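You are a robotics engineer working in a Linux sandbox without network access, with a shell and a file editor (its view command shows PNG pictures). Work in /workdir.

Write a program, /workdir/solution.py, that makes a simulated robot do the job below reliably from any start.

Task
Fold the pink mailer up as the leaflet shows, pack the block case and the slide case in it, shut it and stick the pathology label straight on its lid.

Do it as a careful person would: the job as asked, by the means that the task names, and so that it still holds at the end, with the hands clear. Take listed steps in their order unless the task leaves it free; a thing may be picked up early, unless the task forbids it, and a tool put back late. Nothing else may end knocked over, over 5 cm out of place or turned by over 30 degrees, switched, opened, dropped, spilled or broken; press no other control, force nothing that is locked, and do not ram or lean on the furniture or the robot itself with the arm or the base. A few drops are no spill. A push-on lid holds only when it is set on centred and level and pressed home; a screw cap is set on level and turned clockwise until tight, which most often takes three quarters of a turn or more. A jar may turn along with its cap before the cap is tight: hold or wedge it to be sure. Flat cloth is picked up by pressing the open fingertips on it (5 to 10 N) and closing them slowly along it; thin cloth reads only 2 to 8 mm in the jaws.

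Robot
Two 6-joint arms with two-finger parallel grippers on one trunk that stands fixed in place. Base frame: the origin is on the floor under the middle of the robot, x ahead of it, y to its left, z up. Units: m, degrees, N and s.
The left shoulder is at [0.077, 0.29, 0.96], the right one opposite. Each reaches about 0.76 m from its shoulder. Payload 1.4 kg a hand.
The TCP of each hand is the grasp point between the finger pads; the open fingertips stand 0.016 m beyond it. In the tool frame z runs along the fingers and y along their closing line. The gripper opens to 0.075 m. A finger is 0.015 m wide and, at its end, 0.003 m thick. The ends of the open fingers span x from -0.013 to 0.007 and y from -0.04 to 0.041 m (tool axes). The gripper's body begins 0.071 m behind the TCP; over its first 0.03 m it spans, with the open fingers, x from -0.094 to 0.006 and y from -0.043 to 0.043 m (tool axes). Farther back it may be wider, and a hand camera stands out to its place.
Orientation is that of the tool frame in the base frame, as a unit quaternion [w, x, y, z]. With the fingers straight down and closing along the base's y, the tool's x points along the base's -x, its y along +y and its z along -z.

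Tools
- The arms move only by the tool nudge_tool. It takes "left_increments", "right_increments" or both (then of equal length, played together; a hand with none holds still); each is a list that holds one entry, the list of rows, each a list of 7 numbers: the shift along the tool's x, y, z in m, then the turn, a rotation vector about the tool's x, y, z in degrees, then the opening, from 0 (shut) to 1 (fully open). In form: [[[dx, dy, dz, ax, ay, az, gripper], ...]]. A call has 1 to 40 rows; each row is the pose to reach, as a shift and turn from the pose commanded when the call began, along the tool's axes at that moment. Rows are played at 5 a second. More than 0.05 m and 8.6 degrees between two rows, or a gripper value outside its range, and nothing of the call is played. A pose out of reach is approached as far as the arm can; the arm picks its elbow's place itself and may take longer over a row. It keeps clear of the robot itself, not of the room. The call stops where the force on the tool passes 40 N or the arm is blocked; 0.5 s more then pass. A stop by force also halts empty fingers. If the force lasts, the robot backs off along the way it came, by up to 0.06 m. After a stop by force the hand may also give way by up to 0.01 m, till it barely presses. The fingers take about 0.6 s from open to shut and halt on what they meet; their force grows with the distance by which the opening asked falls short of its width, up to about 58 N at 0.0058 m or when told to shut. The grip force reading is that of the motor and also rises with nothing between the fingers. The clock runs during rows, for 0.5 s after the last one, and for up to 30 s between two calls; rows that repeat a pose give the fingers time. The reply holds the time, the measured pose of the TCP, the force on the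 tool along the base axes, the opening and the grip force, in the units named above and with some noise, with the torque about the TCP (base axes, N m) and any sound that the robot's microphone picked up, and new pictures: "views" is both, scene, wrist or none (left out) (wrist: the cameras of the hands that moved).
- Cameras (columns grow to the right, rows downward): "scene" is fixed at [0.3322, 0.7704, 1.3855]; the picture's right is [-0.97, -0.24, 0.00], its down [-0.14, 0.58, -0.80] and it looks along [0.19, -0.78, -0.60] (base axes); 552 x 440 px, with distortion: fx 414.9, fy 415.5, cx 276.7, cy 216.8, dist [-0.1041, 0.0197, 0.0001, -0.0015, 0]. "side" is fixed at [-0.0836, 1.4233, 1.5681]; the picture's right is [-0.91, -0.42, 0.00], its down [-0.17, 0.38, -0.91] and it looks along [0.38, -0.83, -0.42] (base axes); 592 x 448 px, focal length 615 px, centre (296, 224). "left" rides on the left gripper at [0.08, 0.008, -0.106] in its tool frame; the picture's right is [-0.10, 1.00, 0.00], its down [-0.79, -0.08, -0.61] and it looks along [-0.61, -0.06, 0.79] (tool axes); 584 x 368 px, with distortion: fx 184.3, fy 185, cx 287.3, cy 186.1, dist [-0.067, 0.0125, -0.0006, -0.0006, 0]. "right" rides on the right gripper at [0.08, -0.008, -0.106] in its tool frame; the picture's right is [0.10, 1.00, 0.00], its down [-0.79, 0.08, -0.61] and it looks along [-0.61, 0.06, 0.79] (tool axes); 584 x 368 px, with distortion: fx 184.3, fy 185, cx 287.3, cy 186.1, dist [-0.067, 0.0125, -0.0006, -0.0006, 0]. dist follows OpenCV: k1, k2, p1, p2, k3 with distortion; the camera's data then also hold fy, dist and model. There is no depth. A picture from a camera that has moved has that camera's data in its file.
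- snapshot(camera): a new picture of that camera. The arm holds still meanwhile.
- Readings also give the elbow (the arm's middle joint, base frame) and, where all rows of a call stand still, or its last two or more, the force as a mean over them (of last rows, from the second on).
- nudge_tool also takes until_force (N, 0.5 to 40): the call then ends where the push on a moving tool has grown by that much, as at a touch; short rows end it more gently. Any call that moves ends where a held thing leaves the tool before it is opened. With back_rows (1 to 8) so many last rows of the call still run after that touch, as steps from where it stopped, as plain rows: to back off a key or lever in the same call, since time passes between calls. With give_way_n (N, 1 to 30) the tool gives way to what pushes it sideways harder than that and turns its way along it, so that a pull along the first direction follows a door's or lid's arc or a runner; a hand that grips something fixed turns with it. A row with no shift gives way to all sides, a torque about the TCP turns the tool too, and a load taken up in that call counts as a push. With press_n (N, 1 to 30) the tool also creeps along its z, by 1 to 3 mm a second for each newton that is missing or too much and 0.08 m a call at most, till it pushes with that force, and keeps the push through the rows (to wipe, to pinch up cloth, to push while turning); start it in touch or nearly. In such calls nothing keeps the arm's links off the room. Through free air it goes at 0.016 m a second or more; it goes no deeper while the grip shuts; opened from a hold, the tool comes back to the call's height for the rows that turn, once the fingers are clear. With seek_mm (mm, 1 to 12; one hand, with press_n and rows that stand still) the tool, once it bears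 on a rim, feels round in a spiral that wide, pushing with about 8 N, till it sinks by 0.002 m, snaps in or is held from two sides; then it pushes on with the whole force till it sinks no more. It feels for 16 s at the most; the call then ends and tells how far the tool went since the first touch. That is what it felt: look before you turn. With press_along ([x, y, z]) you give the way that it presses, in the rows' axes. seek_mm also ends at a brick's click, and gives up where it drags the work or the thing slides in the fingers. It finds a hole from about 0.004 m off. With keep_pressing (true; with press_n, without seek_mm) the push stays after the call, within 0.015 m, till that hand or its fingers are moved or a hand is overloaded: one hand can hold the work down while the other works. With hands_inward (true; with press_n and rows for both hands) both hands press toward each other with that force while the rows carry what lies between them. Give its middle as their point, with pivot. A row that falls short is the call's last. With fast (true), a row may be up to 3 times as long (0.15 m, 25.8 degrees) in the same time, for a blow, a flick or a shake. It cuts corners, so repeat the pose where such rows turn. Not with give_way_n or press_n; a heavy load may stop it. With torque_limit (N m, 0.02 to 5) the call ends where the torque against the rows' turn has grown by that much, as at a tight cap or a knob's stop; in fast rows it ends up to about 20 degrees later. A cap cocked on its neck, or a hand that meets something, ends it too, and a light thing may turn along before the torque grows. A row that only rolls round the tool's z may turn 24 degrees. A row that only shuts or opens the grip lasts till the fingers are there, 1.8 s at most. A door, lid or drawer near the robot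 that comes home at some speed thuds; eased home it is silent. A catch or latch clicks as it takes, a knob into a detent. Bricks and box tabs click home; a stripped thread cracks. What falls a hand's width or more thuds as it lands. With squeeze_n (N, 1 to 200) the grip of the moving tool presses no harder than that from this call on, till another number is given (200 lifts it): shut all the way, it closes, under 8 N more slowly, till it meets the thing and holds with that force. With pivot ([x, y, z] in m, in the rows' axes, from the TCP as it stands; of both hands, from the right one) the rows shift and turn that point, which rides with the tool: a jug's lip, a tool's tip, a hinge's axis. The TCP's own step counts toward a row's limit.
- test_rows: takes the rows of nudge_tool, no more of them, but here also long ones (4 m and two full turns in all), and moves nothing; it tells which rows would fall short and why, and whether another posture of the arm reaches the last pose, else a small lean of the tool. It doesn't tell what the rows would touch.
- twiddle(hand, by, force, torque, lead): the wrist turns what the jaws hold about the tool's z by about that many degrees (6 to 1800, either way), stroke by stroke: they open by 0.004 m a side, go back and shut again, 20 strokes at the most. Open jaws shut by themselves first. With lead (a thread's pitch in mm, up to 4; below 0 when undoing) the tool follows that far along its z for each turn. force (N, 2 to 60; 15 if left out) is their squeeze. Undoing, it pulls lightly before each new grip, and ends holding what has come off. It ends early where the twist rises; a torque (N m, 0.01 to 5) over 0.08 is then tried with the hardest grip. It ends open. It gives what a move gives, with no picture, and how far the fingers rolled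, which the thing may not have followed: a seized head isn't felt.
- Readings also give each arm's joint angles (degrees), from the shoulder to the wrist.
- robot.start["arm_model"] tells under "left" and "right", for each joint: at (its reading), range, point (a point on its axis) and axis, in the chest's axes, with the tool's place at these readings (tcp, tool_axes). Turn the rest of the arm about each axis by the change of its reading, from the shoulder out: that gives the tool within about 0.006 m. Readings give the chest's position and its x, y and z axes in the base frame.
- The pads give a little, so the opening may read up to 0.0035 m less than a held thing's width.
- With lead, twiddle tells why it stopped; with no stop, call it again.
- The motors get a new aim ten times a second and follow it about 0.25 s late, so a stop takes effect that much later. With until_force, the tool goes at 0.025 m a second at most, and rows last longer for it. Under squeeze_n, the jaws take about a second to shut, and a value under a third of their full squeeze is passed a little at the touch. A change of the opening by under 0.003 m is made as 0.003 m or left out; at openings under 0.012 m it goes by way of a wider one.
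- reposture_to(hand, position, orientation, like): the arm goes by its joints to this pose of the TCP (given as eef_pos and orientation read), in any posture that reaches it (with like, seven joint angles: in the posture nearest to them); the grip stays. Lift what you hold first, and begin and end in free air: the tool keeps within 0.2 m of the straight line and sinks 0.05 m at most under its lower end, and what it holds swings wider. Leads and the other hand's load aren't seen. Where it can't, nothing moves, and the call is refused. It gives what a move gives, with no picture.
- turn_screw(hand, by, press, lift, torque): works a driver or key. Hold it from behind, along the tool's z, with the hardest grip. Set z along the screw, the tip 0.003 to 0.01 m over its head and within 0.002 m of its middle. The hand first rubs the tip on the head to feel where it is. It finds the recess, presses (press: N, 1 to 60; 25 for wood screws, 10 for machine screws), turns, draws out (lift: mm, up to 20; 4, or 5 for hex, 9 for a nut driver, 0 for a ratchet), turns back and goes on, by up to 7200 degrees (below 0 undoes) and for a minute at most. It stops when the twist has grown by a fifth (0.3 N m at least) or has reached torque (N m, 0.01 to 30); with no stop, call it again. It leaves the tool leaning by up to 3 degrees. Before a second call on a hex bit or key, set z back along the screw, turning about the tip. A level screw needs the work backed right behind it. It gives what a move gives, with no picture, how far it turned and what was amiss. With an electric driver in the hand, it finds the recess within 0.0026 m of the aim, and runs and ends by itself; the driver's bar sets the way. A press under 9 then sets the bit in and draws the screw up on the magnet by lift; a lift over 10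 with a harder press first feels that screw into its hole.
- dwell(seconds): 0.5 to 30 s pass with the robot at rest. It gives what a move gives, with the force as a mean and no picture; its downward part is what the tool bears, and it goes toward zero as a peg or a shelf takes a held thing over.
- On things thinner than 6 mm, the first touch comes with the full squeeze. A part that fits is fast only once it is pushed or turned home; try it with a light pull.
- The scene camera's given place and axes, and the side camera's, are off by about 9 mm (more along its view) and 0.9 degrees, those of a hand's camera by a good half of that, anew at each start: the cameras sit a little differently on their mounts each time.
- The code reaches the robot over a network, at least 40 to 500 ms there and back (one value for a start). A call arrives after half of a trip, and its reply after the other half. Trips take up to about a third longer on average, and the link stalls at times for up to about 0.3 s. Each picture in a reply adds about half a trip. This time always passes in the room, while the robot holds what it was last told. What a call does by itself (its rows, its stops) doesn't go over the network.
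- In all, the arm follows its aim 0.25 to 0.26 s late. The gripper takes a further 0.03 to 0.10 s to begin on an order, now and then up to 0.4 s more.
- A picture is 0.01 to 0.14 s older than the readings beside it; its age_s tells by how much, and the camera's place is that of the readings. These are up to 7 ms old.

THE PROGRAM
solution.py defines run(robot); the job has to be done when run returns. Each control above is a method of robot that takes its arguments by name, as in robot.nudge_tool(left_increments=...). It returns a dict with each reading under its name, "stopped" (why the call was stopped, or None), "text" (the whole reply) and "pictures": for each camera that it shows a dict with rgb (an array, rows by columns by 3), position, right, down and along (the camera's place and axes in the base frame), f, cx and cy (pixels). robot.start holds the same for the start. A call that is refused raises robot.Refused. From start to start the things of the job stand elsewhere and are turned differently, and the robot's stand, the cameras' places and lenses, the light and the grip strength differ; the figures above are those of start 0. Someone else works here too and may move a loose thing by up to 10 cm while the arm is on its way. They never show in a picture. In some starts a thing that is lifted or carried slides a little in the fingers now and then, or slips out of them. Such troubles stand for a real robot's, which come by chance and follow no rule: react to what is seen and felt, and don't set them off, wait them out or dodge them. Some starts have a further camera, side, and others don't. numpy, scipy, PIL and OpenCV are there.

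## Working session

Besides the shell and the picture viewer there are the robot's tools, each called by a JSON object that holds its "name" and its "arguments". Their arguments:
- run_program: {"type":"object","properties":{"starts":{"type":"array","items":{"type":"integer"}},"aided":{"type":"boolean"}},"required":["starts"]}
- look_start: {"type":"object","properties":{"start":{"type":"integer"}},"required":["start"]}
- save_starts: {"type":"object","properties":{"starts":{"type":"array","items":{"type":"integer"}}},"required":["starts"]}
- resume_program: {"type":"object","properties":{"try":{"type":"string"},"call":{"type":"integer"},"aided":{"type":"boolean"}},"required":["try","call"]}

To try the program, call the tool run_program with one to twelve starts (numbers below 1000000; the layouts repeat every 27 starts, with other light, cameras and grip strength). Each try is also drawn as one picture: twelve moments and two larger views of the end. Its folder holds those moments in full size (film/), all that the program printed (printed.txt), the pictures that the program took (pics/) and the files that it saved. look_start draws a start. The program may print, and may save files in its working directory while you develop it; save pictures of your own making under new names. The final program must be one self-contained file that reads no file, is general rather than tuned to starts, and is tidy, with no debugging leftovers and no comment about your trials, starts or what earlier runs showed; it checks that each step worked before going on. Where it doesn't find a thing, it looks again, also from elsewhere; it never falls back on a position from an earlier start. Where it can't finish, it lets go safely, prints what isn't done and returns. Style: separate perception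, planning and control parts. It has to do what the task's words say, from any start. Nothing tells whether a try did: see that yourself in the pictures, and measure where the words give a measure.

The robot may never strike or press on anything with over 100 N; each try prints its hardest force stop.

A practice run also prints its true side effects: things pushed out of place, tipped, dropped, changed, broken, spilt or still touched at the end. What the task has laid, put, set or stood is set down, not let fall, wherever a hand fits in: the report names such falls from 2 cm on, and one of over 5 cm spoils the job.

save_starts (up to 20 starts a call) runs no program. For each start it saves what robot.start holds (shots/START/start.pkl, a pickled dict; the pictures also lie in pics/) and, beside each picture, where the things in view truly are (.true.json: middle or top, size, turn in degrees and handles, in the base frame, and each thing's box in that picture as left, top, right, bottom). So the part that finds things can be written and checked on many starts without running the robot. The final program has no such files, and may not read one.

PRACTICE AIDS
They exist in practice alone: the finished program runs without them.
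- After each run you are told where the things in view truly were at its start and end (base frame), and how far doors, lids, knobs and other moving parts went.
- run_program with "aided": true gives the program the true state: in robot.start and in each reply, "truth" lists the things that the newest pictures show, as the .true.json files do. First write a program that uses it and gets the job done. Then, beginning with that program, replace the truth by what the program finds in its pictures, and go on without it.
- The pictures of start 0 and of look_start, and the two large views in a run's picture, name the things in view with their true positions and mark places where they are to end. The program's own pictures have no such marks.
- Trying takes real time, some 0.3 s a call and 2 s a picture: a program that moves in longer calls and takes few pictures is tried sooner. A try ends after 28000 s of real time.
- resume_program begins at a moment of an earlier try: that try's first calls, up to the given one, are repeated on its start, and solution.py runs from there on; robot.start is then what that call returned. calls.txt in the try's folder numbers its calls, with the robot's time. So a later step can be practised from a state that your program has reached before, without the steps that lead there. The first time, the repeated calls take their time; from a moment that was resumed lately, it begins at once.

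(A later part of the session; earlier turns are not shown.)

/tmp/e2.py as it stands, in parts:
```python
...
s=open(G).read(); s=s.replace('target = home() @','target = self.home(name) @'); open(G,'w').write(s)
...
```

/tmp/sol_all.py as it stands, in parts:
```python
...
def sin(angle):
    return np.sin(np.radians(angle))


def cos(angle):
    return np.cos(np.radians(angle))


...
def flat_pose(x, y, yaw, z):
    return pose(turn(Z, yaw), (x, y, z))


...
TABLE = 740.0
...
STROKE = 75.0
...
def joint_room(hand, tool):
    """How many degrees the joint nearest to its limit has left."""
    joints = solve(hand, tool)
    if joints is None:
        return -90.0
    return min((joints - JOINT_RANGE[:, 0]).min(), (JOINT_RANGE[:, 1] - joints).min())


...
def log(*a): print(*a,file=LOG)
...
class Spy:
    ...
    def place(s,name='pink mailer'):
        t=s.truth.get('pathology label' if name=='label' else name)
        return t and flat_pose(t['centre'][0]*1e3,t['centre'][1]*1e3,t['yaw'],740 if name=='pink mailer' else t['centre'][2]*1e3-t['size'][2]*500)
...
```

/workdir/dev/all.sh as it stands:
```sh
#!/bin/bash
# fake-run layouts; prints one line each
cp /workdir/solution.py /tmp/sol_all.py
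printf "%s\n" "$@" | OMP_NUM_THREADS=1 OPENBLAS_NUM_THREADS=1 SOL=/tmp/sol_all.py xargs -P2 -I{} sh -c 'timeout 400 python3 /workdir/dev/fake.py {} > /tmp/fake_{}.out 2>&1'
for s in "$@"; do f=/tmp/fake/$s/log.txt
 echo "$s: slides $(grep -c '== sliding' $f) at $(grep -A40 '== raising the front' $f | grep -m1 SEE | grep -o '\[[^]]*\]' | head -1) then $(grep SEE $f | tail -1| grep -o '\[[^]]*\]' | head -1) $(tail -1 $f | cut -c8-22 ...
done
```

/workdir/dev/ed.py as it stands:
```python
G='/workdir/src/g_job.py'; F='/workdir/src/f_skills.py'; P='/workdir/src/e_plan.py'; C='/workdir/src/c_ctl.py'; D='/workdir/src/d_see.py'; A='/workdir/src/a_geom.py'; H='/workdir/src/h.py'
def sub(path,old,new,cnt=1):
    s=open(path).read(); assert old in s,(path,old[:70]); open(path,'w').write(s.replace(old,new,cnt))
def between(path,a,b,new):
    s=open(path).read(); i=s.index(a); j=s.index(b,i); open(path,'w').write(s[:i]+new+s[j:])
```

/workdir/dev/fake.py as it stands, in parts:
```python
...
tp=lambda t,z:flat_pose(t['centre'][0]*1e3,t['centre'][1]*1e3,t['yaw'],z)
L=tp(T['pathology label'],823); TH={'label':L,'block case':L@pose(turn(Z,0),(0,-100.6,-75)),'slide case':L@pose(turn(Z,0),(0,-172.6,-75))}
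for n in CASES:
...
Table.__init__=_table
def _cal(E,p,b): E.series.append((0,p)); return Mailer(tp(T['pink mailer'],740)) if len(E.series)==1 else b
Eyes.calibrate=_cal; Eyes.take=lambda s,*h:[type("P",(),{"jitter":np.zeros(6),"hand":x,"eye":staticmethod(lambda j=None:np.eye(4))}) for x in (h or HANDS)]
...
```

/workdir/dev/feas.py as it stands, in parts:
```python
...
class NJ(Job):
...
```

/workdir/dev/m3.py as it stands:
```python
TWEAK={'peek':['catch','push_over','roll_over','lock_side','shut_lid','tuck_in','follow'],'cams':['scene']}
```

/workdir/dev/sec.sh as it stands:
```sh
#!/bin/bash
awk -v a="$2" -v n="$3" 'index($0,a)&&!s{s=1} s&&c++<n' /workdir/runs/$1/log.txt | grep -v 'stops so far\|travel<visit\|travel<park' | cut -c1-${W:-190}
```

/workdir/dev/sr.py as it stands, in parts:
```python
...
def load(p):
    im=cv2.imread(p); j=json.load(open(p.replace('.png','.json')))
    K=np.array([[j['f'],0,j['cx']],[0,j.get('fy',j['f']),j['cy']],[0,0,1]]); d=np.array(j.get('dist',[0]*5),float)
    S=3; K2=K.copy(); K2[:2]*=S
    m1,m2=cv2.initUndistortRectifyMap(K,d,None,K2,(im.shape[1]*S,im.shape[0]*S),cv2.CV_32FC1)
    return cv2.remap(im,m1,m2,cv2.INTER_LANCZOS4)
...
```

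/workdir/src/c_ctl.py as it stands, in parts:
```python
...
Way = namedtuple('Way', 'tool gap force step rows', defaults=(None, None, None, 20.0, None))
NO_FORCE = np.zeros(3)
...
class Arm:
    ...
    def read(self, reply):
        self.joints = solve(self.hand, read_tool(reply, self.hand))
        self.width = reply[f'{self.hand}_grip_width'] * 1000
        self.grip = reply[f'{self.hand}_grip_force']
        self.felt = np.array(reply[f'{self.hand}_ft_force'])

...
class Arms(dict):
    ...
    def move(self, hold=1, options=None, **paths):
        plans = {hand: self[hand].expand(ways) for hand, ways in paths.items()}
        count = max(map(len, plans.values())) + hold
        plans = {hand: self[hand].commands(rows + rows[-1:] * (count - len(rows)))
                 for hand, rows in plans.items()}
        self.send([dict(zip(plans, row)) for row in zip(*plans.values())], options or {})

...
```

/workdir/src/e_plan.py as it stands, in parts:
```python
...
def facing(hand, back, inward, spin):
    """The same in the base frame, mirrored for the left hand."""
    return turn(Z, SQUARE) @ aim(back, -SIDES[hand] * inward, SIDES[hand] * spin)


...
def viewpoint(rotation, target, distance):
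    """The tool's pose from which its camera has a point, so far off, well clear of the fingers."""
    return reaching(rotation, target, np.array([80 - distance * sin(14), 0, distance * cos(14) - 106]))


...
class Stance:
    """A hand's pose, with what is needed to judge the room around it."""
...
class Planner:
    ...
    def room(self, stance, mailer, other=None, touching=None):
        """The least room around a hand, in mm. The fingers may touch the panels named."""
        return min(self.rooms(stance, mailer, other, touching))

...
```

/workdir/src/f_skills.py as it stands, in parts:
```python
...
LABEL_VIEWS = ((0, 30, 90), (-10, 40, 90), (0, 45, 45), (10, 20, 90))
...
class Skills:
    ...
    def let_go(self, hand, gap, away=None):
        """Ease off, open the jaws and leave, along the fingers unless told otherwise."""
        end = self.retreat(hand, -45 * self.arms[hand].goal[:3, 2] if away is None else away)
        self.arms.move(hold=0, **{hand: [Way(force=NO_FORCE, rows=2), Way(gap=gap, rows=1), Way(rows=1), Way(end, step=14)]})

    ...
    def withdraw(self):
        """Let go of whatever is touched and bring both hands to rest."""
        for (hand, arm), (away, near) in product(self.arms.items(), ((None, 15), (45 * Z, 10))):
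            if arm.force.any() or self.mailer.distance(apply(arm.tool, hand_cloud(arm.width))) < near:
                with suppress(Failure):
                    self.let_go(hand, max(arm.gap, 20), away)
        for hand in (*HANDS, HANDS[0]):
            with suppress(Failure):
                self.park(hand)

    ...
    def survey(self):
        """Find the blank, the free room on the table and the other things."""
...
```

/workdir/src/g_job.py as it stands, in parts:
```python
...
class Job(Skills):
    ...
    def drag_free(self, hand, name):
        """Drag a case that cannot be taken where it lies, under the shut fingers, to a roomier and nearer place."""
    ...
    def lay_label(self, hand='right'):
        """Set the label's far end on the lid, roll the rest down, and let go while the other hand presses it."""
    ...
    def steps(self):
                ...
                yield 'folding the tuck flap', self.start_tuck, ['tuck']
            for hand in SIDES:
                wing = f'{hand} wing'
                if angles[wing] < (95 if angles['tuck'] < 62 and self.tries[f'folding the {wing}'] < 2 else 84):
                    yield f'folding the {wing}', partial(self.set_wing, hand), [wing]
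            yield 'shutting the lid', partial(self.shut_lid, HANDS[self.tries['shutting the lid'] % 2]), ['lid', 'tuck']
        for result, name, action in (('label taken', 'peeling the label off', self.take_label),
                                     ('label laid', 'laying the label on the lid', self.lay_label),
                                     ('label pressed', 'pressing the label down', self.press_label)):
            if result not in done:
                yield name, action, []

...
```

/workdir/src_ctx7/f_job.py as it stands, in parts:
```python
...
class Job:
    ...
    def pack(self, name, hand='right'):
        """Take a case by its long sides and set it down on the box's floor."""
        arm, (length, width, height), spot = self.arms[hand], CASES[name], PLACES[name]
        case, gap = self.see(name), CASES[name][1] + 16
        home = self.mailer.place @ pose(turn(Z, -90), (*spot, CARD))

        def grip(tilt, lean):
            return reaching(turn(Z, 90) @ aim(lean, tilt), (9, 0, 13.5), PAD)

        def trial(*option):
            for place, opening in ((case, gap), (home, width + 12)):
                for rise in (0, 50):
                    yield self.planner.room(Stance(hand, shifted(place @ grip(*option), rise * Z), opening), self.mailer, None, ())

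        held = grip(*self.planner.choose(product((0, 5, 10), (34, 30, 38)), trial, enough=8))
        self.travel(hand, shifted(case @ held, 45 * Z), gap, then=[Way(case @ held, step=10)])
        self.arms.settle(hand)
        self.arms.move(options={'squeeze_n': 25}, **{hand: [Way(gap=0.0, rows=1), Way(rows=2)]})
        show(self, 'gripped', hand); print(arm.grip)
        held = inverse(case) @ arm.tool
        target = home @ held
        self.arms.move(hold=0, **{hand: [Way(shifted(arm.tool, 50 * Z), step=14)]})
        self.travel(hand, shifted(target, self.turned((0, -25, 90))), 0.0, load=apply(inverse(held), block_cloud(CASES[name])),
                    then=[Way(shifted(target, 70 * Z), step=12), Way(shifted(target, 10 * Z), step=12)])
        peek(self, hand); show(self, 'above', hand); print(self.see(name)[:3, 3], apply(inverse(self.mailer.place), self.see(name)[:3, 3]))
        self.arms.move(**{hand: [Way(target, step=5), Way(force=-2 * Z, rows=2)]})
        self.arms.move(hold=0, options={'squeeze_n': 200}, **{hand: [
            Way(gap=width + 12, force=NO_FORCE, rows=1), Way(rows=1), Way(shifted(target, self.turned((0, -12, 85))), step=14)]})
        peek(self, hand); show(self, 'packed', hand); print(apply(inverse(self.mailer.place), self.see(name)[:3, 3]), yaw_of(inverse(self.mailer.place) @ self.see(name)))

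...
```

```bash
cd /workdir; python3 - <<'E'
exec(open('/workdir/dev/ed.py').read())
sub(F,"        self.arms.move(hold=0, **{hand: [Way(force=NO_FORCE, rows=2), Way(gap=gap, rows=1), Way(rows=1), Way(end, step=14)]})",
"        self.arms.move(hold=0, options={'squeeze_n': 200}, **{\n            hand: [Way(force=NO_FORCE, rows=2), Way(gap=gap, rows=1), Way(rows=1), Way(end, step=14)]})")
sub(F,"self.let_go(hand, max(arm.gap, 20), away)","self.let_go(hand, max(arm.gap, 20) if arm.gap < 40 else STROKE, away)")
import pickle,glob,numpy as np
for r in sorted(glob.glob('/workdir/runs/07[67]*')+glob.glob('/workdir/runs/08*')):
    if 'pressing the label' not in open(r+'/log.txt').read(): continue
    d=pickle.load(open(sorted(glob.glob(r+'/looks/*'))[-1],'rb')); l,m=d['truth']['pathology label'],d['truth']['pink mailer']; a=np.radians(m['yaw']); o=np.subtract(l['centre'],m['centre'])*1e3
    print(r[-11:],l['yaw']-m['yaw'],round(o[0]*np.cos(a)+o[1]*np.sin(a)),round(-o[0]*np.sin(a)+o[1]*np.cos(a)),end=' | ')
E
echo; cat > /tmp/q2.py <<'E'
import sys; sys.argv=['x','zzz']
exec(open('/workdir/dev/feas.py').read().split("if __name__")[0])
i=[k for k,s in enumerate(STEPS) if s[0]=='close r'][0]
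def one2(a):
    x,y=a; name,f,ang=STEPS[i]; j=NJ(flat_pose(x,y,-90,TABLE),ang); sf=j.square_front
    def g(h):
        j.least=99; sf(h); raise KeyError
    j.square_front=g
    try: f(j)
    except KeyError: r='%.0f'%j.least
    except Failure as e: r=str(e)
    name,f,ang=STEPS[-1]; j=NJ(flat_pose(x+30,y-30,-90,TABLE),ang); n=[]
    def fl(hand,place,t):
        n.append([int(joint_room(hand,t)>3 and j.planner.room(Stance(j.arms[hand],t,68),j.mailer)>8) for t in [viewpoint(facing(hand, *view), place[:3, 3], distance) for distance, view in product((240, 290), LABEL_VIEWS)]]); raise KeyError
    j.find_label=fl
    try: j.lay_label()
    except (KeyError,Failure): pass
    return a,r,n
with Pool(2) as p:
    for o in p.map(one2,[(400,30),(413,45),(413,100),(413,150),(413,220),(455,45),(455,100),(440,200)]): print(*o)
E
timeout 250 python3 /tmp/q2.py
```

```text
/076_start7 -1.0 16 1 | 077_start13 -1.0 21 2 | 077_start14 -4.0 19 2 | 077_start15 -1.0 21 2 | 077_start18 0.0 15 -1 | 077_start21 1.0 21 2 | 077_start22 -4.0 21 0 | 077_start24 0.0 19 -1 | /077_start9 -2.0 19 2 | /080_start0 0.0 18 0 | 080_start16 -2.0 22 1 | /080_start4 2.0 20 -4 | /080_start5 1.0 32 0 | 081_start17 -1.0 19 6 | 081_start23 -1.0 15 -1 | 081_start37 0.0 21 0 | 081_start47 -2.0 19 1 | 
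(400, 30) 20 [[1, 1, 1, 0, 1, 0, 1, 1]]
(413, 45) 20 [[1, 0, 1, 0, 1, 0, 1, 1]]
(413, 100) 20 [[1, 0, 1, 0, 1, 0, 1, 1]]
(413, 150) 20 [[1, 0, 1, 0, 1, 0, 0, 1]]
(413, 220) 20 []
(455, 45) 20 [[0, 0, 1, 0, 0, 0, 1, 1]]
(455, 100) 20 [[1, 0, 1, 0, 0, 0, 0, 1]]
(440, 200) 20 [[1, 0, 0, 0, 0, 0, 0, 1]]
```

```bash
cd /workdir; cat > dev/m4.py <<'E'
TWEAK={'peek':['drag_free'],'cams':['scene']}
def _work(job):
    job.survey()
    for n in ('slide case','block case'):
        job.drag_free('right',n); log('TRUE',n,SPY.truth[n])
Job.work=_work
E
./mk dev/m3.py; dev/all.sh 3 2 7 1 26 8; ./mk dev/m4.py; dev/all.sh 19; tail -12 /tmp/fake/19/log.txt | cut -c1-150
```

```text
3: slides 2 at [413.0 185.0 -90.0] then [410.0 55.0 -90.0] call 452 843s M   0!
2: slides 2 at [413.0 200.0 -90.0] then [410.0 70.0 -90.0] call 449 831s M   0!
7: slides 2 at [413.0 165.0 -90.0] then [410.0 50.0 -90.0] call 452 830s M   0!
1: slides 2 at [433.0 45.0 -90.0] then [433.0 45.0 -90.0] call 454 841s M   0!
26: slides 4 at [443.0 60.0 -90.0] then [445.0 20.0 -90.0] call 464 861s M   0!
8: slides 3 at [413.0 155.0 -90.0] then [410.0 20.0 -90.0] call 455 852s M   0!
19: slides 0 at  then  call 23 59s M(3   0!
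   16 rise<drag_free R[425 -59 76] e[0.0 0.0 0.0] F[0 1 -0] w2.0 g15 || 
 THING#None slide case 0.00 [394.0 -191.0 748.0]-86.0 err[0.0 0.0 0.0]-0.0
TRUE slide case {'name': 'slide case', 'centre': [0.394, -0.191, 0.757], 'size': [0.084, 0.032, 0.018], 'yaw': -86.0, 'tilt': 0, 'foot_top_z': [0.748,
   choose 20 drag_free 1 ['.'] [104. 158.  20. 396.  84.  40.  83.  35.  69.  32.]
   18 travel<drag_free R[411 57 28] e[-0.0 0.0 0.0] F[0 1 -0] w2.0 g15 || 
   20 rise<drag_free R[454 46 78] e[0.0 -0.0 0.0] F[0 1 -0] w2.0 g15 || 
 THING#None block case 0.00 [466.0 -186.0 748.0]-86.0 err[0.0 0.0 0.0]-0.0
TRUE block case {'name': 'block case', 'centre': [0.466, -0.186, 0.758], 'size': [0.072, 0.046, 0.02], 'yaw': -86.0, 'tilt': 0, 'foot_top_z': [0.748, 
   21 travel<park L[-123 -73 174] e[0.0 0.0 0.0] F[-0 1 -0] w75.0 g15
   22 travel<park R[556 -109 174] e[0.0 0.0 0.0] F[0 1 -0] w2.0 g15
   23 travel<park L[-123 -73 174] e[0.0 0.0 0.0] F[-0 1 -0] w75.0 g15
== end call 23 59s M(388 221 1|-87 t0) 
```

{"name": "run_program", "arguments": {"starts": [19,26], "aided": true}}

```text
start 19: the program ran to its end; ended at 71 s after 31 calls; force stops 0; side effects: none; picture: runs/082_start19/film.png
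truly, at the start (base frame, m): pink mailer middle [0.388, 0.221, 0.741], turned -87.0 degrees; block case middle [0.466, -0.186, 0.758], turned -86.0 degrees; pink mailer inside top [0.392, 0.221, 0.743], turned -87.0 degrees; slide case middle [0.394, -0.191, 0.757], turned -86.0 degrees; pathology label middle [0.566, -0.179, 0.823], turned -86.0 degrees; pink mailer right front ear middle [0.312, 0.114, 0.741], turned to -0.0 degrees (shut 90.0, open 0.0); pink mailer right outer wall middle [0.394, 0.106, 0.741], turned to -0.0 degrees (shut 90.0, open 0.0); pink mailer front wall middle [0.305, 0.217, 0.741], turned to 0.0 degrees (shut 90.0, open 0.0); pink mailer right wall top middle [0.396, 0.071, 0.741], turned to -0.0 degrees (shut 90.0, open 0.0); pink mailer right inner wall middle [0.397, 0.037, 0.741], turned to -0.0 degrees (shut 90.0, open 0.0); pink mailer right back ear middle [0.475, 0.122, 0.741], turned to 0.0 degrees (shut 90.0, open 0.0); pink mailer back wall middle [0.471, 0.225, 0.741], turned to -0.0 degrees (shut 90.0, open 0.0); pink mailer left front ear middle [0.301, 0.319, 0.741], turned to -0.0 degrees (shut 90.0, open 0.0); pink mailer left outer wall middle [0.382, 0.336, 0.741], turned to -0.0 degrees (shut 90.0, open 0.0); pink mailer right lid wing middle [0.557, 0.134, 0.741], turned to 0.0 degrees (shut 90.0, open 0.0); pink mailer left back ear middle [0.464, 0.327, 0.741], turned to 0.0 degrees (shut 90.0, open 0.0)
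truly, at the end (base frame, m): pink mailer middle [0.388, 0.221, 0.741], turned -87.0 degrees; block case middle [0.466, -0.162, 0.758], turned -85.0 degrees; pink mailer inside top [0.392, 0.221, 0.743], turned -87.0 degrees; slide case middle [0.394, -0.191, 0.757], turned -86.0 degrees; pathology label middle [0.566, -0.179, 0.823], turned -86.0 degrees; pink mailer left front ear middle [0.301, 0.319, 0.741], turned to -0.0 degrees (shut 90.0, open 0.0); pink mailer left outer wall middle [0.382, 0.336, 0.741], turned to -0.0 degrees (shut 90.0, open 0.0); pink mailer left wall top middle [0.381, 0.37, 0.741], turned to -0.0 degrees (shut 90.0, open 0.0); pink mailer left inner wall middle [0.379, 0.404, 0.741], turned to -0.0 degrees (shut 90.0, open 0.0); pink mailer front wall middle [0.305, 0.217, 0.741], turned to 0.0 degrees (shut 90.0, open 0.0); pink mailer left back ear middle [0.464, 0.327, 0.741], turned to 0.0 degrees (shut 90.0, open 0.0); pink mailer back wall middle [0.471, 0.225, 0.741], turned to -0.0 degrees (shut 90.0, open 0.0); pink mailer left lid wing middle [0.547, 0.324, 0.741], turned to 0.0 degrees (shut 90.0, open 0.0); pink mailer right front ear middle [0.312, 0.114, 0.741], turned to -0.0 degrees (shut 90.0, open 0.0); pink mailer right outer wall middle [0.394, 0.106, 0.741], turned to -0.0 degrees (shut 90.0, open 0.0); pink mailer lid middle [0.552, 0.229, 0.741], turned to -0.0 degrees (shut 90.0, open 0.0)
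truly, parts that move: pink mailer right front ear turns from 90 (shut) to 0 (open) degrees: -0 at the start, -0 to -0 on the way, -0 at the end; pink mailer right outer wall turns from 90 (shut) to 0 (open) degrees: -0 at the start, -0 to -0 on the way, -0 at the end; pink mailer front wall turns from 90 (shut) to 0 (open) degrees: 0 at the start, 0 to 0 on the way, 0 at the end; pink mailer right wall top turns from 90 (shut) to 0 (open) degrees: -0 at the start, -0 to -0 on the way, -0 at the end; pink mailer right inner wall turns from 90 (shut) to 0 (open) degrees: -0 at the start, -0 to -0 on the way, -0 at the end; pink mailer right back ear turns from 90 (shut) to 0 (open) degrees: 0 at the start, 0 to 0 on the way, 0 at the end; pink mailer back wall turns from 90 (shut) to 0 (open) degrees: -0 at the start, -0 to -0 on the way, -0 at the end; pink mailer left front ear turns from 90 (shut) to 0 (open) degrees: -0 at the start, -0 to -0 on the way, -0 at the end

start 26: the program ran to its end; ended at 70 s after 31 calls; force stops 0; side effects: none; picture: runs/082_start26/film.png
truly, at the start (base frame, m): pink mailer middle [0.478, 0.182, 0.741], turned -104.0 degrees; block case middle [0.624, -0.191, 0.758], turned -100.0 degrees; pink mailer inside top [0.482, 0.181, 0.743], turned -104.0 degrees; slide case middle [0.553, -0.179, 0.757], turned -100.0 degrees; pathology label middle [0.723, -0.209, 0.823], turned -100.0 degrees; pink mailer front wall middle [0.398, 0.202, 0.741], turned to 0.0 degrees (shut 90.0, open 0.0); pink mailer right front ear middle [0.374, 0.102, 0.741], turned to -0.0 degrees (shut 90.0, open 0.0); pink mailer left front ear middle [0.423, 0.301, 0.741], turned to -0.0 degrees (shut 90.0, open 0.0);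 pink mailer right outer wall middle [0.45, 0.071, 0.741], turned to -0.0 degrees (shut 90.0, open 0.0); pink mailer right wall top middle [0.442, 0.037, 0.741], turned to -0.0 degrees (shut 90.0, open 0.0); pink mailer left outer wall middle [0.506, 0.294, 0.741], turned to -0.0 degrees (shut 90.0, open 0.0); pink mailer right inner wall middle [0.434, 0.004, 0.741], turned to -0.0 degrees (shut 90.0, open 0.0); pink mailer back wall middle [0.559, 0.162, 0.741], turned to -0.0 degrees (shut 90.0, open 0.0); pink mailer left wall top middle [0.514, 0.328, 0.741], turned to -0.0 degrees (shut 90.0, open 0.0); pink mailer right back ear middle [0.533, 0.063, 0.741], turned to 0.0 degrees (shut 90.0, open 0.0); pink mailer left inner wall middle [0.522, 0.361, 0.741], turned to -0.0 degrees (shut 90.0, open 0.0)
truly, at the end (base frame, m): pink mailer middle [0.478, 0.182, 0.741], turned -104.0 degrees; block case middle [0.6, -0.213, 0.758], turned -101.0 degrees; pink mailer inside top [0.482, 0.181, 0.743], turned -104.0 degrees; slide case middle [0.52, -0.191, 0.757], turned -100.0 degrees; pathology label middle [0.723, -0.209, 0.823], turned -100.0 degrees; pink mailer left front ear middle [0.423, 0.301, 0.741], turned to -0.0 degrees (shut 90.0, open 0.0); pink mailer front wall middle [0.398, 0.202, 0.741], turned to 0.0 degrees (shut 90.0, open 0.0); pink mailer left outer wall middle [0.506, 0.294, 0.741], turned to -0.0 degrees (shut 90.0, open 0.0); pink mailer left wall top middle [0.514, 0.328, 0.741], turned to -0.0 degrees (shut 90.0, open 0.0); pink mailer left inner wall middle [0.522, 0.361, 0.741], turned to -0.0 degrees (shut 90.0, open 0.0); pink mailer right front ear middle [0.374, 0.102, 0.741], turned to -0.0 degrees (shut 90.0, open 0.0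); pink mailer left back ear middle [0.582, 0.262, 0.741], turned to 0.0 degrees (shut 90.0, open 0.0); pink mailer right outer wall middle [0.45, 0.071, 0.741], turned to -0.0 degrees (shut 90.0, open 0.0); pink mailer back wall middle [0.559, 0.162, 0.741], turned to -0.0 degrees (shut 90.0, open 0.0); pink mailer right wall top middle [0.442, 0.037, 0.741], turned to -0.0 degrees (shut 90.0, open 0.0); pink mailer right back ear middle [0.533, 0.063, 0.741], turned to 0.0 degrees (shut 90.0, open 0.0)
truly, parts that move: pink mailer front wall turns from 90 (shut) to 0 (open) degrees: 0 at the start, 0 to 0 on the way, 0 at the end; pink mailer right front ear turns from 90 (shut) to 0 (open) degrees: -0 at the start, -0 to -0 on the way, -0 at the end; pink mailer left front ear turns from 90 (shut) to 0 (open) degrees: -0 at the start, -0 to -0 on the way, -0 at the end; pink mailer right outer wall turns from 90 (shut) to 0 (open) degrees: -0 at the start, -0 to -0 on the way, -0 at the end; pink mailer right wall top turns from 90 (shut) to 0 (open) degrees: -0 at the start, -0 to -0 on the way, -0 at the end; pink mailer left outer wall turns from 90 (shut) to 0 (open) degrees: -0 at the start, -0 to -0 on the way, -0 at the end; pink mailer right inner wall turns from 90 (shut) to 0 (open) degrees: -0 at the start, -0 to -0 on the way, -0 at the end; pink mailer back wall turns from 90 (shut) to 0 (open) degrees: -0 at the start, -0 to -0 on the way, -0 at the end
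```

```bash
cd /workdir; ls; cat mk; ls runs | tail -20; wc -l src/*.py
```

```text
__pycache__
bak
dev
mk
pics
runs
shots
solution.py
src
src_ctx7
start0
v
#!/bin/bash
# ./mk main.py : builds solution.py from the modules, the harness and a main
cd /workdir; cat src/[a-g]_*.py src/h.py $1 > solution.py; python3 -m py_compile solution.py
080_start26
080_start3
080_start4
080_start5
080_start6
080_start7
081_start17
081_start23
081_start25
081_start28
081_start29
081_start30
081_start34
081_start37
081_start46
081_start47
081_start53
081_start8
082_start19
082_start26
   212 src/a_geom.py
   139 src/b_kin.py
   205 src/c_ctl.py
   532 src/d_see.py
   363 src/e_plan.py
   301 src/f_skills.py
   680 src/g_job.py
   150 src/h.py
  2582 total
```

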